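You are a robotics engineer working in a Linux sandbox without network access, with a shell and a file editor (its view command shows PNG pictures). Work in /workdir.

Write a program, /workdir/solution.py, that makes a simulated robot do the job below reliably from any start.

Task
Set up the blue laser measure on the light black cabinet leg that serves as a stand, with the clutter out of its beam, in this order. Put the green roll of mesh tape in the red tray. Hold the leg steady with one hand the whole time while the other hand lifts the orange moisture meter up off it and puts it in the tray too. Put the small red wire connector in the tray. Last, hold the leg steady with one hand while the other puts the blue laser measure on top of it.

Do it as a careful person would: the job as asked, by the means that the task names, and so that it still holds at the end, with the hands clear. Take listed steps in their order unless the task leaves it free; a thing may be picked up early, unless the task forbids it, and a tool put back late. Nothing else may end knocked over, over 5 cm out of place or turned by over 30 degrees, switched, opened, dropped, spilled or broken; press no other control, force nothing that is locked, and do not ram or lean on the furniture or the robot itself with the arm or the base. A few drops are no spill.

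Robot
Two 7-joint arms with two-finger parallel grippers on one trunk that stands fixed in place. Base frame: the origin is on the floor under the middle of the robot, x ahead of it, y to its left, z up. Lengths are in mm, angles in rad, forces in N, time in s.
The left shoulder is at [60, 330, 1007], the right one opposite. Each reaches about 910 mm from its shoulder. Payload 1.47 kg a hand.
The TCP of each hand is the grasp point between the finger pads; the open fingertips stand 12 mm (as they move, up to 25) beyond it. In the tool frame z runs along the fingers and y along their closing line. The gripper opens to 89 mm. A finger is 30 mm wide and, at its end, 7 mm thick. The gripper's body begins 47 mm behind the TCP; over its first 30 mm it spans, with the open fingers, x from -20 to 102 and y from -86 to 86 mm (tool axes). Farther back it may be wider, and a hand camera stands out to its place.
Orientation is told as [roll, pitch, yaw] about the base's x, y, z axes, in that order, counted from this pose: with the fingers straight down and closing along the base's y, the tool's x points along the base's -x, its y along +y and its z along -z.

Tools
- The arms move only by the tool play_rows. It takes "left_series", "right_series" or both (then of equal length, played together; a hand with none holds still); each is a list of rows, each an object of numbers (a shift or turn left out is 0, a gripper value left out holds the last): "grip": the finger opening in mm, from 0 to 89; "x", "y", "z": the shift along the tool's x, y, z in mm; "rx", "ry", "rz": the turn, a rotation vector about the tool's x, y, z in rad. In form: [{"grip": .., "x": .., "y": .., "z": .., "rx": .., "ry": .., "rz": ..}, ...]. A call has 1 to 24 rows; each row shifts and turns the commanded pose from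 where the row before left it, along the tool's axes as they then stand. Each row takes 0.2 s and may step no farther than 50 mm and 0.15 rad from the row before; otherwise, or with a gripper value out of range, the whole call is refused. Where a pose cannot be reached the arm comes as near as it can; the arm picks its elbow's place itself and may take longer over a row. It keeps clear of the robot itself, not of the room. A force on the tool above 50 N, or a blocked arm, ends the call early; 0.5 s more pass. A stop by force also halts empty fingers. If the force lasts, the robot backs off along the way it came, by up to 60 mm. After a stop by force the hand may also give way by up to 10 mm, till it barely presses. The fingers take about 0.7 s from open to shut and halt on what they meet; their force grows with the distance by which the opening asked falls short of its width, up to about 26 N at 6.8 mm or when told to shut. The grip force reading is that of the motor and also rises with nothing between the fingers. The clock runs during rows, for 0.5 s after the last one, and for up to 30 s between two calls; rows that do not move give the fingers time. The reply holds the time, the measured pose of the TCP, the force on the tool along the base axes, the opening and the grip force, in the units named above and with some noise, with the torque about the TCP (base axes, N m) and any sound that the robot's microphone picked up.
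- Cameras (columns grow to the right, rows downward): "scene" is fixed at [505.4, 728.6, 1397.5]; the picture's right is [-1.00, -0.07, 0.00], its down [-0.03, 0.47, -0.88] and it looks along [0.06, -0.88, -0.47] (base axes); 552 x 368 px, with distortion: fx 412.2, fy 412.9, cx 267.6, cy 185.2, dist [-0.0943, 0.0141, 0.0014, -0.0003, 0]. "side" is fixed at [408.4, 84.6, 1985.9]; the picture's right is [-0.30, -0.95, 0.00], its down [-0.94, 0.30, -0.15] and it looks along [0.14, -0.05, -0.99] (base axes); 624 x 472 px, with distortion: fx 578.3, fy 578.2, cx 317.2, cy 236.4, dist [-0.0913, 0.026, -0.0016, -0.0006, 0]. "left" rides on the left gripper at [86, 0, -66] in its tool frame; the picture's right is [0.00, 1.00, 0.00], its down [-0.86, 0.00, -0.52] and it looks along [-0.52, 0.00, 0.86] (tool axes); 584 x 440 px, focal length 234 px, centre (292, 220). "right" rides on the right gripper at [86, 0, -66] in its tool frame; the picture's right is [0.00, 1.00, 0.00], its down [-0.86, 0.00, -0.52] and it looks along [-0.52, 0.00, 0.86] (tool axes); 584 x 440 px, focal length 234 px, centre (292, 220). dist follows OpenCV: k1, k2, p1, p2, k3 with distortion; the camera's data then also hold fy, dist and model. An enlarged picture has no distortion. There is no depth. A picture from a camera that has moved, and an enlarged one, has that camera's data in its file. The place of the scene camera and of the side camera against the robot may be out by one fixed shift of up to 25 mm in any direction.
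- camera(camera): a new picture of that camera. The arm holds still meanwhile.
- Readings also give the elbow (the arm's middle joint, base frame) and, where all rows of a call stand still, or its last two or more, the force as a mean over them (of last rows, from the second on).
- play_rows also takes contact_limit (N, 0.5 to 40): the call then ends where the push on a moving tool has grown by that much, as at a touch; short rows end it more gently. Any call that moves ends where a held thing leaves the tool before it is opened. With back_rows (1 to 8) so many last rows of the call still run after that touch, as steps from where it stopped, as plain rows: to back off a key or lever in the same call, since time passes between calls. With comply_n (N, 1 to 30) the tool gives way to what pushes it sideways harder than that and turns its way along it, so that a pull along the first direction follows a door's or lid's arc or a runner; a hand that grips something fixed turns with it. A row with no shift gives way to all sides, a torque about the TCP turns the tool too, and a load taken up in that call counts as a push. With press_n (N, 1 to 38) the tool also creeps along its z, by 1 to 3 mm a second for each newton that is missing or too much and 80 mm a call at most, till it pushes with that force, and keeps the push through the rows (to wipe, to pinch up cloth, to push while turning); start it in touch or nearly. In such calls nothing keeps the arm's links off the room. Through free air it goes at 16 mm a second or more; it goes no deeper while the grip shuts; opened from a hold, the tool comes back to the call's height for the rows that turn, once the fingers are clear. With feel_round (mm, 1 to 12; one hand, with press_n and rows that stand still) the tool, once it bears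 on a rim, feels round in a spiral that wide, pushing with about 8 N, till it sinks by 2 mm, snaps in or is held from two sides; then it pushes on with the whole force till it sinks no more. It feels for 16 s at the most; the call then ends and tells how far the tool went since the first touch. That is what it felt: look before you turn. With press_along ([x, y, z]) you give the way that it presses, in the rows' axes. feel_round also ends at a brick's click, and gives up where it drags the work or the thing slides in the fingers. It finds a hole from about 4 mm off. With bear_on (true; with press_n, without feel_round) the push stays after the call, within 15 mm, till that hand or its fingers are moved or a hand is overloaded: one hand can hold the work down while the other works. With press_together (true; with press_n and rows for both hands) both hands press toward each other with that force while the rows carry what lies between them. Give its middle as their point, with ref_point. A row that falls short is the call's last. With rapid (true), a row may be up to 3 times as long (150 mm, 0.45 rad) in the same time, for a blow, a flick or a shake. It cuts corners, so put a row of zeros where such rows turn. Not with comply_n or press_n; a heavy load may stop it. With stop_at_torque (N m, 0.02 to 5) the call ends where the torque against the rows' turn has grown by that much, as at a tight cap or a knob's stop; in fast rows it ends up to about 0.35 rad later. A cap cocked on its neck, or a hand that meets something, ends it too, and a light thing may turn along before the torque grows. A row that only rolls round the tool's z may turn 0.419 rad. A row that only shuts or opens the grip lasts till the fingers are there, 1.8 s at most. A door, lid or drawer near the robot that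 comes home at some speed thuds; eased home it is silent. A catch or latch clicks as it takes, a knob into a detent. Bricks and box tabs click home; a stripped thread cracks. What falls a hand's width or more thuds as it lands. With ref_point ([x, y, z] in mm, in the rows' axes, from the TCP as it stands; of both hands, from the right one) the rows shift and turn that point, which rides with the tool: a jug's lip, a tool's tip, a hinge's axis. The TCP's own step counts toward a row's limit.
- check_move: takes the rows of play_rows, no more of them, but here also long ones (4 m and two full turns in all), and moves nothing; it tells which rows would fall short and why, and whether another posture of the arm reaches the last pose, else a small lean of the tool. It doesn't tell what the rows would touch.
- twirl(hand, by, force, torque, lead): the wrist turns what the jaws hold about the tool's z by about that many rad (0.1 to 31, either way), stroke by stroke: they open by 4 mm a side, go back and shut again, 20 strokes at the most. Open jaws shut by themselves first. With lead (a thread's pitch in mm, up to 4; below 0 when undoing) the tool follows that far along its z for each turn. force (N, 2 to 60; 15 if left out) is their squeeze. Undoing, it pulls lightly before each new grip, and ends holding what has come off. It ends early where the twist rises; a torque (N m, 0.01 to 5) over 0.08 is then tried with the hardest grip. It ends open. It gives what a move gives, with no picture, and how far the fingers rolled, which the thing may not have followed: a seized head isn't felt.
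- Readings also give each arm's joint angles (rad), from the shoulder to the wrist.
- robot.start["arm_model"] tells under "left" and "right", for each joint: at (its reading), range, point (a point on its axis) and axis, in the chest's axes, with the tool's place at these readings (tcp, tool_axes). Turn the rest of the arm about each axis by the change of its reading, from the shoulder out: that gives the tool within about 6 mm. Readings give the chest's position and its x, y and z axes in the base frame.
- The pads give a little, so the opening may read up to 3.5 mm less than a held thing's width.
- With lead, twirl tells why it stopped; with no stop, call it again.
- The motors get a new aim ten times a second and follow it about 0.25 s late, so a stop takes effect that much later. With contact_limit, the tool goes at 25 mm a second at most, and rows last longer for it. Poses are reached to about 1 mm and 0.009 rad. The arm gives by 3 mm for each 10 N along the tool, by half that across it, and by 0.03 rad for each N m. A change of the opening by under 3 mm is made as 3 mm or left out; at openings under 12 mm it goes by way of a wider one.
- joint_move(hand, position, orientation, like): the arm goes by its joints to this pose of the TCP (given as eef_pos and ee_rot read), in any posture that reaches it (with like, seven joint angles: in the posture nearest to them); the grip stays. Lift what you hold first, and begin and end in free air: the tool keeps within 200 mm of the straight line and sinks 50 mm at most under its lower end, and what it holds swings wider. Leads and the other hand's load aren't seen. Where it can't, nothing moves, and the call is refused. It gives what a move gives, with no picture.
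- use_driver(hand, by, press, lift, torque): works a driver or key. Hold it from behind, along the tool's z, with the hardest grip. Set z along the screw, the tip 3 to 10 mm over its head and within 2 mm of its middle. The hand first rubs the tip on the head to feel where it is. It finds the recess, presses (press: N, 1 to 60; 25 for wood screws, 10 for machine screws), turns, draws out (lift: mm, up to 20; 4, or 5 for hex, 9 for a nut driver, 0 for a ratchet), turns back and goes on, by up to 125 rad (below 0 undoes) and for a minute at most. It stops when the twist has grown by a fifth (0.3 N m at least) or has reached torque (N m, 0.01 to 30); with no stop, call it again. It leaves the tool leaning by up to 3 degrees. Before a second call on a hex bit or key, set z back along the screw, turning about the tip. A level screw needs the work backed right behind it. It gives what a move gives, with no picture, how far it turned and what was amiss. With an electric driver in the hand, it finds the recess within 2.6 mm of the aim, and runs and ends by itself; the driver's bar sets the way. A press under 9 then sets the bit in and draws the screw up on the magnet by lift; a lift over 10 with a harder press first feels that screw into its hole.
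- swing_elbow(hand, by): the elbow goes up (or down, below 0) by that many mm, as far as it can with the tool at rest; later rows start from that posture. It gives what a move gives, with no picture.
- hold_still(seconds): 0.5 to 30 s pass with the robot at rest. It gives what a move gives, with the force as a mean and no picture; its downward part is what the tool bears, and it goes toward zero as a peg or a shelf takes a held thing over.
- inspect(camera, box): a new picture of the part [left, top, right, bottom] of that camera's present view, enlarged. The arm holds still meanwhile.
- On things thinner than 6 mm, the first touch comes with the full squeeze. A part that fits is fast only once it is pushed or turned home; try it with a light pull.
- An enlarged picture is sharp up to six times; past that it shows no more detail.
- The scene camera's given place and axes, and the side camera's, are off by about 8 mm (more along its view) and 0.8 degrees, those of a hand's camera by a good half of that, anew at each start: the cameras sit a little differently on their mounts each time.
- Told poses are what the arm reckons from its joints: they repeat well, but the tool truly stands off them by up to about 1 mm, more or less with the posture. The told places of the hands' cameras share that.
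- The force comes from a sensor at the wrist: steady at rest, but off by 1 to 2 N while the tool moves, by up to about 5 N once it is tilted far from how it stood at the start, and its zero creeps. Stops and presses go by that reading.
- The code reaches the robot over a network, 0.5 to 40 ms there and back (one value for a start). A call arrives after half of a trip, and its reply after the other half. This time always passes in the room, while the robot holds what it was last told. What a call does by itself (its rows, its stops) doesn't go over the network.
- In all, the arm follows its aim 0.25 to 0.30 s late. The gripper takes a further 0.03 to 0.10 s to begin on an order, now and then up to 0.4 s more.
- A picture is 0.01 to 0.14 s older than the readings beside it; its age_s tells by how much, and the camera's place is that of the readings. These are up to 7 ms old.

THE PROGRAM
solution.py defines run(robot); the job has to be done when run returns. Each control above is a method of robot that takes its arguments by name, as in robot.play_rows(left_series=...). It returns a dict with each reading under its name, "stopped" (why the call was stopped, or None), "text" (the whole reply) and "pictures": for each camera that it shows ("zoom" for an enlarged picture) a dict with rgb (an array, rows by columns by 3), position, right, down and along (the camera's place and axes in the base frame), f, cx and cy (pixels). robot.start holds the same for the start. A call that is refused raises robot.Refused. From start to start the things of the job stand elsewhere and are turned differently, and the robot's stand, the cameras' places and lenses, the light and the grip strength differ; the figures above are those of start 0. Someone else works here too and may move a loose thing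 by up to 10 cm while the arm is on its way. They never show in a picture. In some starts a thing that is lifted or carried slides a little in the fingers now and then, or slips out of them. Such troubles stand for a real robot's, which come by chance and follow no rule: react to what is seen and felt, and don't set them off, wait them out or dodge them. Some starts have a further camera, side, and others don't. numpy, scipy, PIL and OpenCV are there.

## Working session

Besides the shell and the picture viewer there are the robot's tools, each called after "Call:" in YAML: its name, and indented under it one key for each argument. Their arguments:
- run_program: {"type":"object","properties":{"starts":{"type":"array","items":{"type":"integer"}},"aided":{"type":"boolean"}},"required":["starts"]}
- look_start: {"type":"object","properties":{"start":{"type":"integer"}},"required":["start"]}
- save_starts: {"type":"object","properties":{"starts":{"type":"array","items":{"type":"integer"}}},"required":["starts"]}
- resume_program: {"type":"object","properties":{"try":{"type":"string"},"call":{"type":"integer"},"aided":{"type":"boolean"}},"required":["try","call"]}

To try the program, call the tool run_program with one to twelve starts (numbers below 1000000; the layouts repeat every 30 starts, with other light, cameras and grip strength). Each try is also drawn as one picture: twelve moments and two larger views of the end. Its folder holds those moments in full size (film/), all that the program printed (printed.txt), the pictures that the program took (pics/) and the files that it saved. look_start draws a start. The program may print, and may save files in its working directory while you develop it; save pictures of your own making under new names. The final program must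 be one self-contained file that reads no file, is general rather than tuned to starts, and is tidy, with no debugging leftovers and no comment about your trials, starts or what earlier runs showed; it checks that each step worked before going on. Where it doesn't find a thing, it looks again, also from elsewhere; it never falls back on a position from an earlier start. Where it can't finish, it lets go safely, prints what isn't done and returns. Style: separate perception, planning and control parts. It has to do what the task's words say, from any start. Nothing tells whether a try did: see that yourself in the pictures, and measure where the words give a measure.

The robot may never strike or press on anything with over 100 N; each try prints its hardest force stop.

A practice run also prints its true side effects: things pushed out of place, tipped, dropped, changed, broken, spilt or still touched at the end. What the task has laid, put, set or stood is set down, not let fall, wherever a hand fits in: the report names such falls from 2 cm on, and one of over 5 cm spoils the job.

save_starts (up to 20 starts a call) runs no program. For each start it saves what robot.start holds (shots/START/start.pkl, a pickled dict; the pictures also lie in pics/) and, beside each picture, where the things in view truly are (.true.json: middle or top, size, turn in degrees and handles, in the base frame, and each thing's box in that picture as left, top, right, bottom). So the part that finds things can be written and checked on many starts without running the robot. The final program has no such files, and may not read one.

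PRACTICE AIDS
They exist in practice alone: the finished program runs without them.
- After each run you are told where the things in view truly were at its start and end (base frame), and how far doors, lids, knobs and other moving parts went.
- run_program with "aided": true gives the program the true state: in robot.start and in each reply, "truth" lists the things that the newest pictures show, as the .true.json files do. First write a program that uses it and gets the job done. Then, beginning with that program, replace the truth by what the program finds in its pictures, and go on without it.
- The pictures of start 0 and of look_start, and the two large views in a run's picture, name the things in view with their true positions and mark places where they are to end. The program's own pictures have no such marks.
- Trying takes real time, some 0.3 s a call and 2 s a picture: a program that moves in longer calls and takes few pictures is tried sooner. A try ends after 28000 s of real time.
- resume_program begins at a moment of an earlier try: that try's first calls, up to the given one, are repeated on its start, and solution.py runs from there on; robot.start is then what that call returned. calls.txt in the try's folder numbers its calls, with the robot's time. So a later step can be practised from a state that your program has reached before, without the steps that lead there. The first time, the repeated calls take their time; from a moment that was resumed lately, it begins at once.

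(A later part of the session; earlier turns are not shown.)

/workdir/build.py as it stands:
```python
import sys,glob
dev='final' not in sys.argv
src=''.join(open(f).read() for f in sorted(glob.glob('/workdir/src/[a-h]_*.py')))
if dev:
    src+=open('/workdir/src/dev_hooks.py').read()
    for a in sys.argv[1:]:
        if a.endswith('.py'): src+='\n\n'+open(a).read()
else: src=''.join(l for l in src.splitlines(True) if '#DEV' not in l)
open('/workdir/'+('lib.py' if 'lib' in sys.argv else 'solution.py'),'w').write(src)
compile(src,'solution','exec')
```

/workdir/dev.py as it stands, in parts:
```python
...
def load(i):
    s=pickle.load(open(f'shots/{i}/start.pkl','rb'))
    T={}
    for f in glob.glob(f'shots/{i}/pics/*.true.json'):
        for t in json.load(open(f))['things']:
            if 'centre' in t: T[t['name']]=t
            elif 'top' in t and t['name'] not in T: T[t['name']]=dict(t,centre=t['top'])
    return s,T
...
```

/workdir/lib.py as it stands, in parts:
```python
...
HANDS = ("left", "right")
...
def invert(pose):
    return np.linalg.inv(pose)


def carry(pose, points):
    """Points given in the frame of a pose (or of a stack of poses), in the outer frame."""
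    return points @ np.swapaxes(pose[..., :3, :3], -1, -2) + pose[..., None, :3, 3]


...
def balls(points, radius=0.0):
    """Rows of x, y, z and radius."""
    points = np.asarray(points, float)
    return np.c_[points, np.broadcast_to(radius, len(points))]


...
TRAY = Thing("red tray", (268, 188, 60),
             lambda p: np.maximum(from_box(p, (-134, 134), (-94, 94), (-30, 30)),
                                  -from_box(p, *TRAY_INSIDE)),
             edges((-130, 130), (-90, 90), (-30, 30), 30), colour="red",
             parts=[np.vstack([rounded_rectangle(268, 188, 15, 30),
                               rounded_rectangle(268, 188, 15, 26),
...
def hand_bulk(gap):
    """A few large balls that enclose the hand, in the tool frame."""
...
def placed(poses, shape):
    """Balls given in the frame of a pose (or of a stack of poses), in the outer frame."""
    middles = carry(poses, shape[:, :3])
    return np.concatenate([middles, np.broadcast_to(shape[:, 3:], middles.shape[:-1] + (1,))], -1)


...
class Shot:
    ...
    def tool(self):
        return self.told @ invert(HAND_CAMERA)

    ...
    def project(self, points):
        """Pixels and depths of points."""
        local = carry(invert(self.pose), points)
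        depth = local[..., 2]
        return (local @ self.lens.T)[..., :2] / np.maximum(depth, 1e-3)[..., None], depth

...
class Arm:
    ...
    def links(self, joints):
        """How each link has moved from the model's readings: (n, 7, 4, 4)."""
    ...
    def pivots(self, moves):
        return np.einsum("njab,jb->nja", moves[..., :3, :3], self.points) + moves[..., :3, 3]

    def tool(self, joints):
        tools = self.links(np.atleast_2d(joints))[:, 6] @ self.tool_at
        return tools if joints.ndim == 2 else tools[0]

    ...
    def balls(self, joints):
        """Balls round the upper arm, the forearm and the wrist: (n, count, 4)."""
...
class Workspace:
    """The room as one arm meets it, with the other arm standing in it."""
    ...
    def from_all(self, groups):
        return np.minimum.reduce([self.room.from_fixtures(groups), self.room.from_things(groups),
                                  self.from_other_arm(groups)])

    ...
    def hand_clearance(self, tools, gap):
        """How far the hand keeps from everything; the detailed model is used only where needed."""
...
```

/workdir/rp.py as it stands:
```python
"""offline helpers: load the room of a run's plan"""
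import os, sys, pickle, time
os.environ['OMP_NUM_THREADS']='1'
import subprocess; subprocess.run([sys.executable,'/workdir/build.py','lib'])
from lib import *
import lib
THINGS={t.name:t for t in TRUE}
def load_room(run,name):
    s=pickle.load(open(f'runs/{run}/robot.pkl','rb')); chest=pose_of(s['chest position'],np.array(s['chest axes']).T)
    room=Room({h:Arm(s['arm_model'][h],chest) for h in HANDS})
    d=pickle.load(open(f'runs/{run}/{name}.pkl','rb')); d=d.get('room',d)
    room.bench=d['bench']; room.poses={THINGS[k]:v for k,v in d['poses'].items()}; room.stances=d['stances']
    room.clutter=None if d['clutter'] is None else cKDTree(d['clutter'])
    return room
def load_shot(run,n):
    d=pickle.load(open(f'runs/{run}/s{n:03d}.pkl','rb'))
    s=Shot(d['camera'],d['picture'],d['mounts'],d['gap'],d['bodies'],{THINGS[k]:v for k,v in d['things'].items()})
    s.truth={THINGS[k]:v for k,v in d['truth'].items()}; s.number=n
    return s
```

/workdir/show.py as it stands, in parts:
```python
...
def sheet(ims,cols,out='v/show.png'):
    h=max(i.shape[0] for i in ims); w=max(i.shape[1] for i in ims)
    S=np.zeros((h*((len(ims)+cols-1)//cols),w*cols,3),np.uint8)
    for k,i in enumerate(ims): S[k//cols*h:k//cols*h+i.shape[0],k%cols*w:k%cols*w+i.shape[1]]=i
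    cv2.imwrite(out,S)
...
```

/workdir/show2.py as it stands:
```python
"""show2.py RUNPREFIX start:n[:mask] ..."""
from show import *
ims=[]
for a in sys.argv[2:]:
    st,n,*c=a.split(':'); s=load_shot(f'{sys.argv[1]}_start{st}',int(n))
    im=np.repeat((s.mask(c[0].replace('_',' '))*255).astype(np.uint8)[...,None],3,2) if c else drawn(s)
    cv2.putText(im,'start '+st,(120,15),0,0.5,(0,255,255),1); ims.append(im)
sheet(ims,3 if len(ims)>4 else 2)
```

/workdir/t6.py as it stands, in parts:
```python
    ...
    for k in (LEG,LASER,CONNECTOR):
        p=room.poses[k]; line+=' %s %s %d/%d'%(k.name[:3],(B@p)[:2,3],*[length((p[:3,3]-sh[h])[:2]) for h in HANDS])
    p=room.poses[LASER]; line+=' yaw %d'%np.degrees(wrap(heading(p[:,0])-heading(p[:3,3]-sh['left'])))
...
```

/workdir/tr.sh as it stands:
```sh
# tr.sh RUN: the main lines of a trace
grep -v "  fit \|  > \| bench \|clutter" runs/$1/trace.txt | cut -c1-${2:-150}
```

```bash
cd /workdir; cat show.py; for s in 0 4 6 10; do echo == $s; bash tr.sh 015_start$s 170 | head -70; done
```

```text
"""show.py RUN n n n ...: pictures with the believed outlines"""
from rp import *
def drawn(s,things=None,scale=1):
    im=(s.rgb*255).astype(np.uint8)[...,::-1].copy()
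    im=cv2.resize(im,None,fx=scale,fy=scale,interpolation=cv2.INTER_CUBIC)
    for t,p in (things or s.things).items():
        pts,_,_=outline(s,t,p)
        if len(pts):
            for u in s.project(carry(p,pts))[0][::2]:
                if np.all(np.abs(u)<5000): cv2.circle(im,tuple(int(round(x)) for x in (u+.5)*scale-.5),1,(255,0,255),-1)
    cv2.putText(im,'%s %d'%(s.camera,s.number),(5,15),0,0.5,(0,255,255),1)
    return im
def sheet(ims,cols,out='v/show.png'):
    h=max(i.shape[0] for i in ims); w=max(i.shape[1] for i in ims)
    S=np.zeros((h*((len(ims)+cols-1)//cols),w*cols,3),np.uint8)
    for k,i in enumerate(ims): S[k//cols*h:k//cols*h+i.shape[0],k%cols*w:k%cols*w+i.shape[1]]=i
    cv2.imwrite(out,S)
if __name__=='__main__':
    ims=[]
    for a in sys.argv[2:]:
        n,_,c=a.partition(':'); s=load_shot(sys.argv[1],int(n))
        if c: ims.append(np.repeat((s.mask(c.replace('_',' '))*255).astype(np.uint8)[...,None],3,2))
        else: ims.append(drawn(s))
    sheet(ims,3 if len(ims)>4 else 2)
== 0
 27.1|   4       spot connector l7,l8,r9,r10 [601.8  46.6 903. ] 0 up 1 sup 0.75 view 1.00 moved - err [ 0.8 -0.4 -0. ]
 27.1|  33 tape end {-1: np.float64(5.74776366528037), 1: np.float64(6.331486254448659)}
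 27.1|  33 ===== mesh tape
 27.1|  34 PLAN 1 r 1.0(g0.6 t12 x53 o28|d0.4 sh0 cl7) None
 71.4|  34 gripped mesh tape 46.00 46
 72.5|  34 in hand mesh tape 0.72 0.44 1 [ 0.9 -0.5  0.9] [ 1.3 -0.2 -4.3] s16 err [ 1.1 -1.1  0.3]
 72.5|  34 delivery 0.39 short 0 cl 6.94 [ 557.4 -140.2  919. ]
 78.2|  34 in hand mesh tape 0.69 0.43 1 [ 0.1 -0.   0. ] [ 0.1  0.2 -1.2] s17 err [ 0.7 -1.3  0.7]
 83.9|  34 set down True [ 0.2 -0.1  1.7]
 93.4|  35 ===== moisture meter
 93.4|  49 PLAN 2 r 5.0(g1.4 t24 x49 o28|d2.2 sh0 cl1) hold 0.9 spare 28 slope 15
132.0|  50 gripped moisture meter 55.20 55
134.6|  50 in hand moisture meter 0.90 0.75 1 [ 0.8 -0.1 -0.1] [ 0.7 -0.4 -0.3] s27 err [1.2 0.2 0. ]
134.6|  50 delivery 2.39 short 0 cl 0.60 [478.6 -53.8 908. ]
139.2|  50 in hand moisture meter 0.99 0.82 1 [-0.1  0.   0.5] [-0.1  0.4 -0. ] s28 err [ 1.2 -0.6  0.8]
144.7|  51 set down True [0.5 0.6 0.9]
162.0|  51 ===== wire connector
162.0|  66 PLAN 3 l 4.4(g0.6 t0 x15 o28|d3.8 sh10 cl5) None
188.3|  66 gripped wire connector 17.20 15
189.4|  67 SETBACK there is no way to set the wire connector down
189.4|  67 delivery 0.81 short 0 cl 3.48 [578.6  67.4 903. ]
197.3|  67 set down True [-0.3 -0.4 -0.4]
204.4|  67       spot connector l39 [579.7  68.4 903. ] -0 up 1 sup 0.88 view 1.00 moved 1.53 err [-0.3  0.4  0. ]
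206.7|  84 PLAN 4 l 4.4(g0.6 t0 x15 o28|d3.8 sh10 cl5) None
235.7|  84 gripped wire connector 18.00 15
236.8|  84 SETBACK there is no way to set the wire connector down
236.8|  84 delivery 0.67 short 0 cl 3.48 [578.7  67.  903. ]
244.8|  84 set down True [ 0.2 -0.4 -0.3]
252.3|  84       spot connector l48 [580.3  67.5 903. ] 0 up 1 sup 0.82 view 1.00 moved 1.70 err [ 0.3  0.5 -0. ]
254.6| 100 PLAN 5 l 4.4(g0.6 t0 x15 o28|d3.8 sh10 cl5) None
281.2| 100 gripped wire connector 16.80 15
282.3| 100 SETBACK there is no way to set the wire connector down
282.3| 100 delivery 0.68 short 0 cl 3.48 [579.1  66.5 903. ]
290.8| 100 set down True [ 0.6 -0.5 -0.2]
298.1| 101       spot connector l57 [581.  67. 903.] 0 up 1 sup 0.83 view 1.00 moved 1.98 err [0. 0. 0.]
300.4| 117 PLAN 6 l 4.4(g0.6 t0 x15 o28|d3.8 sh10 cl5) None
327.9| 117 gripped wire connector 16.80 15
329.0| 117 SETBACK there is no way to set the wire connector down
329.0| 117 delivery 0.68 short 0 cl 3.48 [579.5  66.4 903. ]
336.7| 117 set down True [ 0.1 -0.1 -0.2]
343.6| 118       spot connector l66 [581.4  67.4 903. ] 0 up 1 sup 0.88 view 1.00 moved 2.19 err [ 0.4  0.4 -0. ]
345.9| 134 PLAN 7 l 4.4(g0.6 t0 x15 o28|d3.8 sh10 cl5) None
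373.3| 134 gripped wire connector 18.00 15
374.9| 134 SETBACK there is no way to set the wire connector down
374.9| 134 delivery 0.67 short 0 cl 3.48 [579.6  66.1 903. ]
382.1| 134 set down True [ 0.5 -0.2  6.2]
389.8| 135       spot connector l75 [581.3  66.5 903. ] -0 up 1 sup 0.76 view 1.00 moved 1.71 err [ 0.3 -0.5 -0. ]
392.1| 152 PLAN 8 l 4.4(g0.6 t0 x15 o28|d3.8 sh10 cl5) None
421.9| 152 gripped wire connector 17.20 15
423.0| 152 SETBACK there is no way to set the wire connector down
== 4
 30.0|   4       spot connector l7,l8,r9,r10 none
 30.0|   4       spot connector s5,s6,l7,l8,r9,r10 [781.1  -0.9 898. ] -131 up 0 sup 0.93 view 1.00 moved - err [-0.9 -4.9 -5. ]
 30.0|  52 tape end {-1: np.float64(7.977032987454136), 1: np.float64(7.687843021209022)}
 30.0|  52 ===== mesh tape
 30.0|  74 PLAN 1 l 3.2(g2.3 t40 x59 o28|d1.0 sh0 cl14) None
 94.3|  74 gripped mesh tape 46.80 47
 95.5|  74 in hand mesh tape 0.92 0.62 1 [-0.8  1.7 -0.5] [-0.4 -0.6  1.5] s16 err [-0.2 -0.5  0.4]
 95.5|  75 delivery 0.96 short 0 cl 13.74 [ 382.2 -177.1  919. ]
102.1|  75 in hand mesh tape 0.95 0.62 1 [ 0.5  0.  -0.3] [-0.8  0.5  0.3] s17 err [-0.1 -0.   0.4]
110.0|  75 set down True [ 0.2 -0.4  0.4]
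119.2|  75 ===== moisture meter
119.2|  84 PLAN 2 r 4.5(g1.4 t24 x49 o28|d2.2 sh0 cl1) hold 0.6 spare 54 slope 11
132.4|  84       spot connector l21 [781.7   4.8 903. ] 0 up 1 sup 0.91 view 0.41 moved 7.56 err [-0.3  0.8  0. ]
132.4|  84 SETBACK the wire connector has moved
144.2|  86       spot meter r22 [ 668.8  -31.6 1004. ] -135 up 1 sup 0.76 view 1.00 moved 0.31 err [ 0.5  0.1 -0. ]
151.9|  96 PLAN 3 r 4.5(g1.4 t24 x49 o28|d2.2 sh0 cl1) hold 0.6 spare 54 slope 11
185.2|  96 gripped moisture meter 55.10 55
187.9|  96 in hand moisture meter 0.96 0.67 1 [-0.8 -0.3 -0.3] [ 0.4  0.1 -0.5] s31 err [ 0.2  0.1 -0.9]
187.9|  97 delivery 2.01 short 0 cl 1.26 [ 485.5 -250.1  908. ]
193.6|  97 in hand moisture meter 0.96 0.84 1 [ 0.1  0.  -0. ] [-0.2 -0.3 -0.2] s32 err [ 0.6 -0.3 -0.4]
198.9|  97 set down True [ 0.2 -0.2  0.2]
214.7|  97 ===== wire connector
214.7| 100 PLAN 4 l 5.0(g0.9 t30 x24 o28|d4.1 sh10 cl2) None
230.1| 100 gripped wire connector 13.50 15
231.2| 101 delivery 4.10 short 10 cl 1.54 [ 482.1 -184.3  907. ]
243.6| 101 set down False [-0.9 -0.1  0.3]
255.1| 101 ===== laser measure
255.1| 101 PLAN 5 none
255.1| 116 PLAN 6 drag left [-254.6   42.4] 4.12
296.7| 116       spot measure l47 [680.5 137.2 905. ] -135 up 1 sup 0.86 view 1.00 moved 3.01 err [ 0.5  0.2 -0. ]
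299.3| 118 PLAN 7 l 2.6(g1.0 t34 x34 o28|d0.5 sh0 cl16) hold 0.8 spare 19 slope 11
327.2| 118 gripped laser measure 54.90 55
328.4| 118 in hand laser measure 0.96 0.78 1 [-0.8 -0.1 -1.5] [0.4 0.  0.1] s56 err [ 0.3 -0.2 -1. ]
328.4| 118 delivery 0.46 short 0 cl 16.02 [ 668.8  -30.4 1005. ]
334.8| 118 in hand laser measure 0.99 0.67 1 [ 0.1 -0.  -0.1] [ 0.  -0.1  0. ] s57 err [ 0.4 -0.3 -1.1]
338.9| 118 set down True [ 0.2 -0.4 -1.2]
== 6
 31.0|   5       spot connector l7,l8,r9,r10 [650.3 -54.  903. ] 0 up 1 sup 0.70 view 1.00 moved - err [-0.7 -0.  -0. ]
 31.0|  61 tape end {-1: np.float64(5.073122655652827), 1: np.float64(4.934064090895696)}
 31.0|  61 ===== mesh tape
 31.0|  62 PLAN 1 r 1.3(g0.5 t0 x53 o28|d0.8 sh0 cl2) None
 73.7|  62 gripped mesh tape 41.70 44
 74.8|  62 in hand mesh tape 0.77 0.50 1 [ 0.2 -1.7  0.6] [ 0.1  0.2 -4.8] s16 err [ 0.1 -0.6  0.2]
 74.8|  62 delivery 0.74 short 0 cl 2.22 [405.3 -59.5 919. ]
 81.5|  62 in hand mesh tape 0.95 0.51 1 [ 0.3 -0.2  0.1] [-0.1  0.2  0.2] s17 err [ 0.3 -0.4  0.5]
 87.4|  62 set down True [-0.2  0.3  1.7]
 96.8|  63 ===== moisture meter
 96.8|  72 PLAN 2 l 4.1(g1.6 t12 x56 o28|d1.1 sh0 cl4) hold 0.6 spare 14 slope 11
120.1|  72       spot meter r23 none
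138.4|  72 gripped moisture meter 55.30 55
139.6|  73 in hand moisture meter 0.98 0.48 1 [ 0.7 -0.3 -0.4] [-0.1  0.4 -0.4] s27 err [-0.7 -0.7 -0.5]
139.6|  73 delivery 0.95 short 0 cl 3.89 [ 492.2 -147.9  908. ]
148.5|  73 in hand moisture meter 0.96 0.68 1 [-0.5  0.   0.5] [ 0.2 -0.   0.1] s28 err [-0.6  0.3  0.2]
154.3|  73 set down True [ 0.3 -0.6 -0.3]
180.4|  74 ===== wire connector
180.4|  77 PLAN 3 r 2.2(g0.7 t15 x22 o28|d1.5 sh0 cl5) None
198.0|  78 gripped wire connector 15.10 15
199.2|  78 delivery 1.47 short 0 cl 5.47 [394.8 -58.6 907. ]
210.5|  78 set down True [ 0.9 -0.   0.3]
218.8|  78 ===== laser measure
218.8|  80 PLAN 4 l 2.3(g1.0 t24 x45 o28|d0.3 sh0 cl16) hold 0.7 spare 21 slope 11
228.0|  80       spot measure r40 none
228.0|  81       spot leg r40 none
228.0|  81 SETBACK the cabinet leg is not where it was
228.0|  81       spot measure s41,s42 [785.9 283.8 905. ] -2 up 1 sup 0.82 view 1.00 moved 0.04 err [ 2.9  1.8 -0. ]
237.5|  81       spot measure l43 [783.1 281.1 905. ] -2 up 1 sup 0.99 view 1.00 moved 3.87 err [ 0.1 -0.9 -0. ]
239.6|  82       spot leg s44,s45 [568.9  34.  940. ] -0 up 1 sup 0.93 view 1.00 moved 73.04 err [-0.1  0.   0. ]
239.6|  83 PLAN 5 l 3.2(g0.9 t34 x34 o28|d1.0 sh0 cl7) hold 0.6 spare 16 slope 11
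254.8|  84       spot leg r48 none
254.8|  84 SETBACK the cabinet leg is not where it was
268.9|  84       spot measure l49 [783.  280.7 905. ] -2 up 1 sup 0.97 view 1.00 moved 0.46 err [-0.  -1.3 -0. ]
271.8|  86 PLAN 6 l 3.2(g0.9 t34 x34 o28|d1.0 sh0 cl7) hold 0.6 spare 16 slope 11
286.1|  86       spot leg r54 none
286.1|  86 SETBACK the cabinet leg is not where it was
300.2|  87       spot measure l55 [783.1 281.3 905. ] -2 up 1 sup 0.99 view 1.00 moved 0.63 err [ 0.1 -0.7 -0. ]
303.1|  88 PLAN 7 l 3.2(g0.9 t34 x34 o28|d1.0 sh0 cl7) hold 0.6 spare 16 slope 11
332.1|  89 gripped laser measure 54.70 55
333.3|  89 in hand laser measure 0.94 0.96 1 [-0.  -0.1 -1.1] [0.  0.2 0.2] s64 err [-0.8 -0.4 -1.1]
333.3|  89 delivery 0.93 short 0 cl 7.55 [ 568.    34.7 1005. ]
341.3|  89 in hand laser measure 0.92 0.76 1 [-0.1  0.1 -0.2] [-0.1  0.  -0. ] s65 err [-1.3 -1.1 -0.6]
345.0|  89 set down True [ 0.3  0.1 -1.3]
360.4|  89       spot measure r67 none
== 10
 27.7|   4       spot connector l7,l8,r9,r10 [669.2 -39.2 903. ] 0 up 1 sup 0.63 view 1.00 moved - err [-0.8 -0.2 -0. ]
 27.7|  25 tape end {-1: np.float64(4.984043703372734), 1: np.float64(4.743343369083982)}
 27.7|  25 ===== mesh tape
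 27.7|  26 PLAN 1 r 1.3(g0.5 t0 x53 o28|d0.7 sh0 cl9) None
 64.8|  26 gripped mesh tape 41.60 44
 66.0|  26 in hand mesh tape 0.75 0.48 1 [ 0.4 -2.1 -0.7] [-0.3  0.1 -2.1] s16 err [-0.5  1.  -0. ]
 66.0|  27 delivery 0.73 short 0 cl 7.99 [475.5 -58.7 919. ]
 73.0|  27 in hand mesh tape 0.96 0.49 1 [ 0. -0.  0.] [-0.1  0.   0.1] s17 err [-0.9  0.2 -0.9]
 79.2|  27 set down True [ 0.6 -0.6  0.6]
 90.2|  27 ===== moisture meter
 90.2|  33 PLAN 2 r 3.7(g1.6 t12 x56 o28|d1.2 sh0 cl3) hold 0.6 spare 40 slope 11
105.9|  33       spot tray l23 none
105.9|  33       spot meter l23 none
125.0|  35 gripped moisture meter 55.20 55
127.7|  35 in hand moisture meter 0.99 0.68 1 [ 1.5 -0.2 -0.2] [ 0.2 -0.4 -0.2] s27 err [-1.2  0.8 -1. ]
127.7|  35 delivery 1.05 short 0 cl 2.86 [ 562.  -139.2  908. ]
133.9|  36 in hand moisture meter 0.98 0.71 1 [-0.3  0.1  0.7] [ 0.   0.7 -0. ] s28 err [-0.6  0.7 -0.5]
139.5|  36 set down True [-0.3 -0.1  0.2]
155.7|  36 ===== wire connector
155.7|  39 PLAN 3 r 2.3(g0.7 t15 x22 o28|d1.6 sh0 cl5) None
176.5|  41 gripped wire connector 15.20 15
177.7|  41 delivery 1.63 short 0 cl 4.89 [464.6 -58.4 907. ]
189.4|  41 set down True [0.7 0.5 1.8]
197.9|  41 ===== laser measure
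197.9|  41 PLAN 4 none
197.9|  46 PLAN 5 drag left [-148.5   21.2] 4.50
225.9|  46       spot measure l43 [752.8 245.9 905. ] -127 up 1 sup 0.72 view 1.00 moved 2.64 err [-1.2 -0.1 -0. ]
228.1|  49 PLAN 6 l 3.3(g1.0 t34 x34 o28|d0.4 sh0 cl16) hold 0.7 spare 11 slope 15
235.2|  49       spot measure r46 none
248.6|  49       spot measure l49 [702.9 245.  905. ] -133 up 1 sup 0.70 view 0.91 moved 49.93 err [-0.1  0.  -0. ]
248.6|  49 SETBACK the laser measure has moved
253.0|  50       spot measure l50 [702.2 245.5 905. ] -133 up 1 sup 0.71 view 1.00 moved 0.82 err [-0.8  0.5 -0. ]
255.2|  50 PLAN 7 l 1.2(g0.6 t12 x20 o28|d0.7 sh0 cl9) None
267.0|  50 gripped laser measure 54.80 55
268.1|  51 in hand laser measure 0.98 0.80 1 [ 0.5  0.1 -1.3] [ 1.  -0.3  0.2] s56 err [-0.6 -0.8 -1. ]
268.1|  51 delivery 0.65 short 0 cl 10.16 [ 688.2   89.4 1005. ]
275.4|  51 in hand laser measure 0.98 0.70 1 [ 0.3  0.1 -0.2] [-0.7 -0.4 -0.2] s57 err [-0.9  0.6 -0.7]
275.4|  51       spot meter l57 [ 540.7 -146.4  904. ] 45 up -1 sup 0.57 view 1.00 moved 21.45 err [-14.6 -11.7  -4. ]
275.4|  51 delivery 0.48 short 0 cl 10.15 [ 688.2   89.4 1005. ]
279.7|  51 in hand laser measure 0.96 0.70 1 [-0.  0. -0.] [-0.1  0.1 -0. ] s58 err [-1.1  0.7 -0.3]
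285.6|  51 set down True [ 0.2 -0.5 -0.9]
```

```bash
cd /workdir; sed -n '/===== wire/,/===== laser/p' runs/015_start10/trace.txt | cut -c1-170; sed -n '/===== laser/,$p' runs/015_start10/trace.txt | grep -v "fit \(tape\|meter\|leg\|measure\|connector\)" | cut -c1-170 | head -70
```

```text
155.7|  36 ===== wire connector
155.7|  36       fit tray s31,s32 [510.3 -87.1 920. ] 135 up 1 sup 0.63 view 0.69 moved 1.41 
155.7|  36       fit measure s31,s32 [898.2 225.6 905. ] -123 up 1 sup 0.66 view 0.45 moved 0.38 err [-0.8 -0.4 -0. ]
155.7|  36       fit leg s31,s32 [690.   87.9 940. ] -0 up 1 sup 1.00 view 1.00 moved 1.09 err [ 1.  -0.1 -0. ]
155.7|  36       fit tape s31,s32 [476.6 -60.5 919. ] 15 up 1 sup 0.90 view 1.00 moved 1.18 err [ 0.6 -0.5  0. ]
155.7|  36       fit meter s31,s32 [ 563.  -141.8  908. ] -135 up 1 sup 0.86 view 0.54 moved 2.61 err [ 0.7 -1.1 -0. ]
155.7|  39 PLAN 3 r 2.3(g0.7 t15 x22 o28|d1.6 sh0 cl5) None
160.5|  39   > r play_ 1 [ 221.2 -533.4 1057. ] F [-0.1 -0.1  0.1] g 43.20   
163.1|  41   > r joint 0 [ 372.8 -296.2 1033.7] F [0.  0.  0.1] g 43.20  dq 0.01  
165.4|  41   > r joint 0 [ 481.8 -126.1 1012. ] F [-0.2  0.1  0.1] g 43.20  dq 0.01  
167.3|  41   > r joint 0 [ 571.4  -82.6 1011.3] F [-0.1  0.   0. ] g 43.20  dq 0.03  
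168.7|  41   > r joint 0 [ 644.1  -47.  1011.7] F [0.1 0.2 0.4] g 43.20  dq 0.01  
168.7|  41       fit tray r33 [510.7 -87.2 920. ] 135 up 1 sup 0.41 view 0.37 moved 1.14 err [-2.3  0.8 -0. ]
168.7|  41       fit leg r33 [689.3  89.1 940. ] -0 up 1 sup 0.69 view 0.97 moved 0.67 err [ 0.3  1.1 -0. ]
168.7|  41       fit connector r33 [669.5 -38.4 903. ] 0 up 1 sup 0.77 view 1.00 moved 0.43 err [-0.5  0.6 -0. ]
168.7|  41       fit tape r33 [476.8 -58.1 919. ] 15 up 1 sup 0.96 view 0.26 moved 1.27 err [0.8 1.9 0. ]
171.1|  41   > r play_ 6 [654.6 -44.2 968. ] F [0.  0.3 0.2] g 43.20   
171.1|  41       fit tray r34 [509.4 -87.8 920. ] 135 up 1 sup 0.70 view 0.22 moved 1.86 err [-3.6  0.2 -0. ]
171.1|  41       fit leg r34 [688.7  89.1 940. ] -0 up 1 sup 0.66 view 0.59 moved 0.63 err [-0.3  1.1  0. ]
171.1|  41       fit connector r34 [669.1 -38.5 903. ] 0 up 1 sup 0.72 view 1.00 moved 0.45 err [-0.9  0.5 -0. ]
173.7|  41   > r play_ 6 [666.2 -39.3 924.3] F [-0.1  0.   0.5] g 43.20   
173.7|  41       fit leg r35 [688.5  88.9 940. ] -0 up 1 sup 0.53 view 0.44 moved 0.85 err [-0.5  0.9  0. ]
173.7|  41       fit connector r35 [669.1 -38.5 903. ] 0 up 1 sup 0.70 view 1.00 moved 0.04 err [-0.9  0.5 -0. ]
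176.5|  41   > r play_ 9 [666.1 -39.3 924.5] F [0.1 0.  0.1] g 15.20   
176.5|  41 gripped wire connector 15.20 15
177.7|  41   > r play_ 3 [665.9 -39.6 936.8] F [ 0.1  0.2 -0.1] g 15.20   
177.7|  41       fit tray r36 [508.7 -88.4 920. ] 135 up 1 sup 0.48 view 0.18 moved 2.48 err [-4.3 -0.4 -0. ]
177.7|  41       fit leg r36 [688.5  88.9 940. ] -0 up 1 sup 0.63 view 0.48 moved 0.82 err [-0.5  0.9  0. ]
177.7|  41 delivery 1.63 short 0 cl 4.89 [464.6 -58.4 907. ]
179.7|  41   > r play_ 6 [666.3 -37.9 998.9] F [-0.1  0.1  0. ] g 14.40   
181.8|  41   > r play_ 7 [565.3 -48.4 999.2] F [-0.4  0.2 -0.1] g 14.40   
183.8|  41   > r play_ 7 [ 467.1  -59.4 1000.8] F [0.  0.1 0.2] g 14.40   
183.8|  41       fit tray r37 [511.9 -89.5 920. ] 135 up 1 sup 1.00 view 0.35 moved 1.47 err [-1.1 -1.5 -0. ]
183.8|  41       fit tape r37 [475.4 -59.6 919. ] 15 up 1 sup 0.90 view 0.80 moved 1.06 err [-0.6  0.4  0. ]
183.8|  41       fit meter r37 [ 560.9 -140.4  908. ] -135 up 1 sup 0.99 view 0.80 moved 1.19 err [-1.4  0.3 -0. ]
184.6|  41   > r play_ 1 [ 466.2  -58.4 1000.6] F [-0.1  0.  -0.1] g 14.40   
187.8|  41   > r play_ 13 [466.8 -58.3 936.9] F [0.  0.  0.1] g 14.40   
189.4|  41   > r play_ 8 [467.2 -58.1 932.5] F [-0.2  0.2  0.7] g 14.40  stopped in row 5 (right hand): the force on the tool changed by as much as was asked; the command
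189.4|  41 set down True [0.7 0.5 1.8]
191.0|  41   > r play_ 3 [467.1 -58.2 932.3] F [-0.1  0.   0.2] g 22.80   
193.3|  41   > r play_ 9 [ 465.9  -58.5 1002.4] F [-0.2  0.  -0.1] g 22.80   
194.8|  41   > r joint 0 [ 349.2 -201.5 1075.8] F [-0.3  0.1  0.5] g 22.80  dq 0.01  
196.8|  41   > r joint 0 [ 221.  -533.4 1057. ] F [-0.1  0.   0.1] g 22.80  dq 0.03  
197.9|  41   > r play_ 1 [ 221.1 -533.4 1057.1] F [-0.1  0.   0.2] g 88.80   
197.9|  41 ===== laser measure
197.9|  41 ===== laser measure
197.9|  41       fit tray s38,s39 [510.4 -87.1 920. ] 135 up 1 sup 0.64 view 0.72 moved 2.82 
197.9|  41 PLAN 4 none
197.9|  46 PLAN 5 drag left [-148.5   21.2] 4.50
204.1|  46   > l play_ 1 [ 221.2  533.8 1057. ] F [ 0.1 -0.5 -0.1] g 0.00   
206.7|  46   > l joint 0 [ 683.9  285.5 1076.5] F [ 0.1 -0.9 -0.5] g 0.00  dq 0.05  
208.1|  46   > l joint 0 [ 837.9  202.1 1003. ] F [ 0.1 -0.9 -0.7] g 0.00  dq 0.01  
210.7|  46   > l play_ 4 [857.3 196.3 979. ] F [ 0.4 -0.6 -1.4] g 0.00   
212.5|  46   > l play_ 4 [876.1 195.5 955.8] F [ 0.7 -0.9 -0.8] g 0.00   
215.0|  46   > l play_ 10 [874.8 195.8 947.6] F [ 0.6 -0.5  0.1] g 0.00  stopped in row 9 (left hand): the force on the tool changed by as much as was asked; the commande
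219.9|  46   > l play_ 22 [726.2 215.9 947.6] F [ 2.3 -0.9  3.6] g 0.00   
221.1|  46   > l play_ 3 [724.5 216.5 951.4] F [ 0.3 -0.4 -0.6] g 0.00   
223.7|  46   > l play_ 10 [ 676.3  225.9 1015.1] F [ 0.4 -0.8 -0.7] g 0.00   
224.6|  46   > l joint 0 [ 674.4  255.4 1029.2] F [ 0.1 -0.5 -0.2] g 0.00  dq 0.01  
225.9|  46   > l play_ 1 [ 674.8  255.8 1029.4] F [ 0.2 -0.5 -0.7] g 88.80   
225.9|  46       spot measure l43 [752.8 245.9 905. ] -127 up 1 sup 0.72 view 1.00 moved 2.64 err [-1.2 -0.1 -0. ]
228.1|  46   > l joint 0 [ 221.1  533.7 1056.8] F [ 0.  -0.7 -0.5] g 88.80  dq 0.03  
228.1|  47       fit tray s44,s45 [510.4 -87.2 920. ] 135 up 1 sup 0.66 view 0.68 moved 2.75 
228.1|  49 PLAN 6 l 3.3(g1.0 t34 x34 o28|d0.4 sh0 cl16) hold 0.7 spare 11 slope 15
231.4|  49   > r play_ 1 [ 221.6 -533.7 1056.8] F [-0.1  0.1  0.2] g 77.50   
234.3|  49   > r joint 0 [ 697.8  -10.4 1014. ] F [-0.1  1.2 -0.9] g 77.50  dq 0.01  
235.2|  49   > r joint 0 [698.1 -10.  965. ] F [ 0.3  1.1 -0.3] g 77.50  dq 0.01  
235.2|  49       spot measure r46 none
237.7|  49   > r play_ 6 [693.6  33.  952.2] F [ 0.4  1.1 -0.5] g 77.50   
240.1|  49   > r play_ 6 [691.3  75.9 943.4] F [ 0.2  1.  -0.2] g 77.50   the right forearm leant on something, up to 7 N
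240.9|  49   > r play_ 1 [690.3  77.5 943.8] F [ 0.3  1.  -0.6] g 77.50   the right forearm leant on something, up to 10 N
244.4|  49   > r play_ 9 [688.7  78.2 941.5] F [1.4 1.  4.2] g 35.20   the right forearm leant on something, up to 14 N
245.4|  49   > l play_ 1 [ 221.   533.7 1056.8] F [ 0.4 -1.  -0.3] g 82.80   
248.6|  49   > l joint 0 [703.9 182.8 994.8] F [-0.5 -0.6 -1. ] g 82.80  dq 0.01  the right forearm leant on something, up to 7 N
248.6|  49       spot measure l49 [702.9 245.  905. ] -133 up 1 sup 0.70 view 0.91 moved 49.93 err [-0.1  0.  -0. ]
248.6|  49 SETBACK the laser measure has moved
252.1|  49   > l joint 0 [ 627.8  255.1 1029.5] F [ 0.8 -0.7 -0.9] g 82.80  dq 0.13  the right forearm leant on something, up to 4 N
253.0|  49   > l play_ 1 [ 627.7  255.  1029.6] F [ 0.8 -0.7 -0.8] g 88.80   
253.0|  50       spot measure l50 [702.2 245.5 905. ] -133 up 1 sup 0.71 view 1.00 moved 0.82 err [-0.8  0.5 -0. ]
255.2|  50   > l joint 0 [ 220.3  533.5 1056.4] F [ 0.1 -1.  -0.6] g 88.80  dq 0.03  the right forearm leant on something, up to 4 N
255.2|  50       fit tray s51,s52 [508.4 -86.9 920. ] 135 up 1 sup 0.51 view 0.71 moved 4.34 err [ 3.4 -3.9 -0. ]
255.2|  50 PLAN 7 l 1.2(g0.6 t12 x20 o28|d0.7 sh0 cl9) None
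256.9|  50   > l play_ 1 [ 220.8  533.5 1056.5] F [ 0.1 -1.  -0.5] g 82.80   
259.0|  50   > l joint 0 [ 679.7  220.  1005.9] F [ 1.  -0.9 -0.9] g 82.80  dq 0.01  the right forearm leant on something, up to 5 N
261.6|  50   > l play_ 6 [684.6 226.6 962.9] F [ 0.3 -0.6 -0.6] g 82.80   
264.0|  50   > l play_ 6 [691.7 234.4 918. ] F [ 0.1 -0.8 -0.7] g 82.80   
267.0|  50   > l play_ 9 [692.4 233.7 918.8] F [-0.6 -0.9  3.1] g 54.80   
267.0|  50 gripped laser measure 54.80 55
268.1|  50   > l play_ 3 [691.8 233.9 930.2] F [ 0.3 -1.  -2.2] g 54.80   
268.1|  51 in hand laser measure 0.98 0.80 1 [ 0.5  0.1 -1.3] [ 1.  -0.3  0.2] s56 err [-0.6 -0.8 -1. ]
268.1|  51 delivery 0.65 short 0 cl 10.16 [ 688.2   89.4 1005. ]
270.6|  51   > l play_ 9 [ 691.6  234.8 1101.8] F [ 0.3 -0.9 -2.3] g 54.80   
273.0|  51   > l play_ 9 [ 683.8  165.6 1102.8] F [ 0.4 -0.3 -2.1] g 54.80   
275.4|  51   > l play_ 9 [ 675.1   97.4 1101.6] F [ 0.9 -1.3 -2.6] g 54.80   
275.4|  51 in hand laser measure 0.98 0.70 1 [ 0.3  0.1 -0.2] [-0.7 -0.4 -0.2] s57 err [-0.9  0.6 -0.7]
275.4|  51       fit tray l57 [507.9 -89.2 920. ] 135 up 1 sup 0.42 view 0.41 moved 4.03 err [ 2.9 -6.2 -0. ]
275.4|  51       spot meter l57 [ 540.7 -146.4  904. ] 45 up -1 sup 0.57 view 1.00 moved 21.45 err [-14.6 -11.7  -4. ]
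275.4|  51 delivery 0.48 short 0 cl 10.15 [ 688.2   89.4 1005. ]
277.0|  51   > l play_ 4 [ 675.    97.5 1102.4] F [ 1.  -1.3 -2.7] g 54.80   
278.4|  51   > l play_ 4 [ 674.9   97.3 1102.5] F [ 1.  -0.8 -2.4] g 54.80   
279.7|  51   > l play_ 4 [ 674.7   97.2 1101.9] F [ 0.6 -0.8 -2.7] g 54.80   
279.7|  51 in hand laser measure 0.96 0.70 1 [-0.  0. -0.] [-0.1  0.1 -0. ] s58 err [-1.1  0.7 -0.3]
279.7|  51       fit tray l58 [507.9 -89.1 920. ] 135 up 1 sup 0.46 view 0.42 moved 4.04 err [ 2.9 -6.1 -0. ]
283.6|  51   > l play_ 16 [ 675.7   96.8 1024.1] F [ 0.7 -1.  -2.5] g 54.80   
285.6|  51   > l play_ 7 [ 675.5   96.6 1018.7] F [ 0.3 -0.2 -0.3] g 54.80  stopped in row 7 (left hand): the force on the tool changed by as much as was asked; the comma
285.6|  51 set down True [ 0.2 -0.5 -0.9]
288.2|  51   > l play_ 6 [ 676.2   97.2 1018.8] F [ 0.6 -1.  -0.9] g 77.20   
290.6|  51   > l play_ 9 [ 662.8  104.9 1087.5] F [ 0.7 -0.7 -0.7] g 77.20   
290.6|  51       fit tray l59 [509.1 -90.3 920. ] 135 up 1 sup 0.61 view 0.28 moved 2.89 err [ 4.1 -8.3 -0. ]
293.6|  51   > l joint 0 [ 221.9  533.7 1056.7] F [ 0.8 -1.3 -0.5] g 77.20  dq 0.03  
295.3|  51   > l play_ 1 [ 221.9  533.7 1056.7] F [ 0.7 -1.4 -0.7] g 88.80   
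297.5|  51   > r play_ 6 [688.6  78.5 941.4] F [-0.1  1.  -0.5] g 77.50   
300.1|  51   > r play_ 10 [697.2   1.5 962.3] F [-0.2  1.1 -0.4] g 77.50   
302.2|  51   > r joint 0 [ 577.5 -131.9 1045.9] F [-0.1  0.8 -0.2] g 77.50  dq 0.06  
304.7|  51   > r joint 0 [ 220.9 -533.3 1056.9] F [-0.4 -0.1  0.2] g 77.50  dq 0.02  
```

```bash
cd /workdir; python show2.py 015 6:48 6:54 6:47 6:53 && echo ok
```

```text
ok
```

View /workdir/v/show.png

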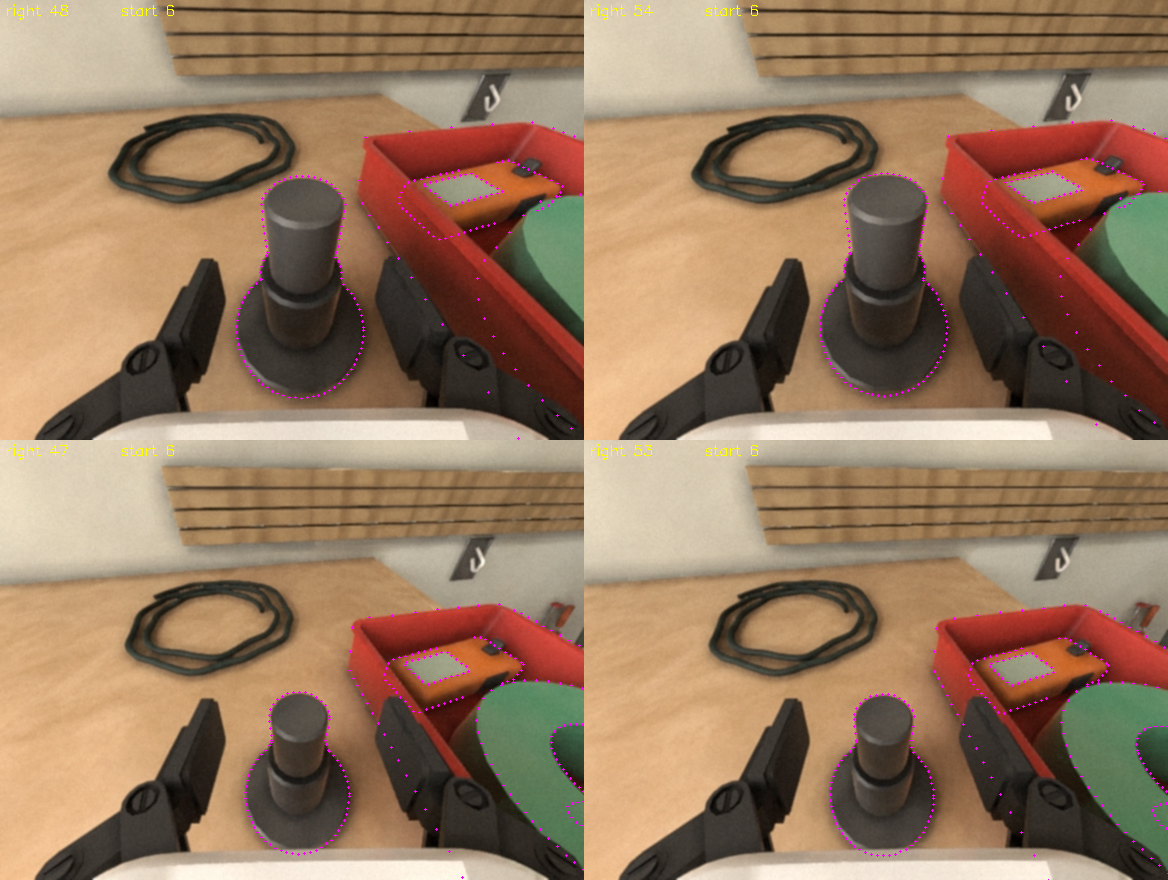

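```bash
cd /workdir; grep -l "leant" runs/01[45]*/trace.txt; grep -h "leant" runs/01[45]*/trace.txt | sed 's/.*the \(left\|right\)/\1/' | cut -c1-50 | sort | uniq -c; cat > q4.py <<'E'
from rp import *
for n in (47,48,49,50):
    room=load_room('015_start10','s%03d'%n)
    J,g=room.stances['right']; arm=room.arms['right']; b=arm.balls(J[None])[0]
    print(n,np.round(J,2).tolist())
    sp=Workspace(room,'right')
    print(' limbs',sp.from_all(b[:,None]),'hand',sp.hand_clearance(arm.tool(J)[None],g))
print(b); print(carry(invert(room.poses[TRAY]),b[:,:3])); print(arm.pivots(arm.links(J[None]))[0])
E
python q4.py; ls runs/015_start10/film; python show2.py 015 10:51 10:52
```

```text
runs/015_start10/trace.txt
      1 right forearm leant on something, up to 10 N
      1 right forearm leant on something, up to 14 N
      2 right forearm leant on something, up to 4 N
      2 right forearm leant on something, up to 5 N
      2 right forearm leant on something, up to 7 N
47 [-0.19, 1.05, 0.75, 1.18, 0.8, 1.05, -1.9]
 limbs [25. 25. 25. 25. 25. 25. 25. 25. 25. 25.] hand [8.6]
48 [-0.1, 1.09, 0.75, 1.13, 0.79, 0.99, -1.88]
 limbs [25. 25. 25. 25. 25. 25. 25. 25. 25. 25.] hand [11.9]
49 [-0.1, 1.09, 0.75, 1.13, 0.8, 0.98, -1.88]
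 limbs [25.  25.  25.  25.  25.  25.  25.  25.  25.  23.7] hand [-0.9]
50 [-0.1, 1.09, 0.75, 1.13, 0.8, 0.98, -1.88]
 limbs [25.  25.  25.  25.  25.  25.  25.  25.  25.  23.7] hand [-1.3]
[[ 137.3 -337.5 1047.6   60. ]
 [ 214.8 -345.1 1088.3   60. ]
 [ 292.3 -352.7 1129.1   65. ]
 [ 339.4 -321.4 1108.6   75. ]
 [ 363.8 -335.  1135.5   65. ]
 [ 419.3 -300.2 1114.    62. ]
 [ 474.7 -265.3 1092.6   56. ]
 [ 530.2 -230.5 1071.1   52. ]
 [ 585.7 -195.7 1049.7   52. ]
 [ 641.2 -160.8 1028.3   55. ]]
[[  88.3  440.5  127.6]
 [  28.2  390.9  168.3]
 [ -31.8  341.3  209.1]
 [ -42.8  285.8  188.6]
 [ -69.6  278.1  215.5]
 [ -84.1  214.2  194. ]
 [ -98.5  150.3  172.6]
 [-112.9   86.4  151.1]
 [-127.4   22.5  129.7]
 [-141.8  -41.4  108.3]]
[[  59.8 -329.9 1006.9]
 [  59.8 -329.9 1006.9]
 [ 318.2 -355.2 1142.6]
 [ 339.4 -321.4 1108.6]
 [ 641.2 -160.8 1028.3]
 [ 641.2 -160.8 1028.3]
 [ 704.   -66.3  980.4]]
00_0s.png
01_16s.png
02_56s.png
03_74s.png
04_98s.png
05_117s.png
06_147s.png
07_165s.png
08_198s.png
09_228s.png
10_271s.png
11_306s.png
```

View /workdir/v/show.png

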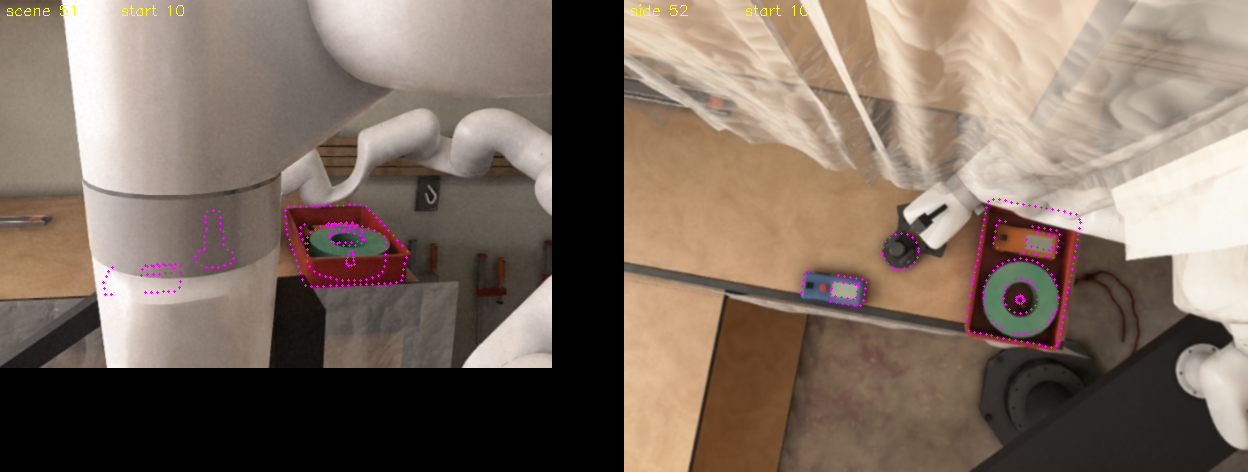

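```bash
cd /workdir; cat > q5.py <<'E'
from show import *
import glob
def armdraw(run,n,scale=2):
    s=load_shot(run,n); room=load_room(run,'s%03d'%n)
    im=cv2.resize((s.rgb*255).astype(np.uint8)[...,::-1],None,fx=scale,fy=scale,interpolation=cv2.INTER_CUBIC)
    for h in HANDS:
        J,g=room.stances[h]; arm=room.arms[h]
        b=np.vstack([arm.balls(J[None])[0],placed(arm.tool(J),hand_bulk(round(g)))[-4:]])
        px,d=s.project(b[:,:3])
        for p,dd,r in zip(px,d,b[:,3]):
            if dd>350: cv2.circle(im,tuple(int(v*scale) for v in p),int(scale*s.lens[0,0]*r/dd),(255,0,255) if h=='left' else (0,200,0),1)
    cv2.putText(im,'%s %s %d'%(run,s.camera,n),(5,15),0,0.5,(0,0,255),1)
    return im
if __name__=='__main__':
    ims=[armdraw(*(lambda a:(a[0],int(a[1])))(x.split(':'))) for x in sys.argv[1:]]
    sheet(ims,2)
E
python - <<'E'
from rp import *
s=pickle.load(open('runs/015_start10/robot.pkl','rb'))
for h in HANDS:
    m=s['arm_model'][h]; print(h,np.round(m['at'],2).tolist()); print(np.array(m['point'])); print(np.round(m['axis'],2).tolist())
E
python q5.py 015_start10:51 015_start10:1 015_start10:5 015_start10:6
```

```text
left [0.65, -0.35, -0.09, 1.73, -0.03, 1.76, -2.58]
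[[ 60.  330.    0. ]
 [ 60.  330.    0. ]
 [-20.  390.8 275.2]
 [ 21.9 364.7 293.2]
 [295.4 195.2 433.8]
 [295.4 195.2 433.8]
 [359.6 154.8 336.6]]
[[0.0, 0.0, -1.0], [0.6, 0.8, 0.0], [0.27, -0.21, -0.94], [0.54, 0.84, -0.03], [-0.83, 0.52, -0.19], [0.53, 0.85, 0.0], [0.0, -0.0, 1.0]]
right [1.28, -0.4, -0.51, 1.51, -0.21, 1.98, -2.43]
[[  60.  -330.     0. ]
 [  60.  -330.     0. ]
 [  27.1 -438.1  270.3]
 [  64.  -405.2  288. ]
 [ 289.6 -229.7  492. ]
 [ 289.6 -229.7  492. ]
 [ 346.8 -180.   394.9]]
[[0.0, 0.0, 1.0], [-0.96, 0.29, 0.0], [-0.11, -0.37, 0.92], [-0.7, 0.69, 0.19], [0.69, 0.6, 0.39], [-0.66, 0.75, -0.0], [-0.0, -0.0, -1.0]]
```

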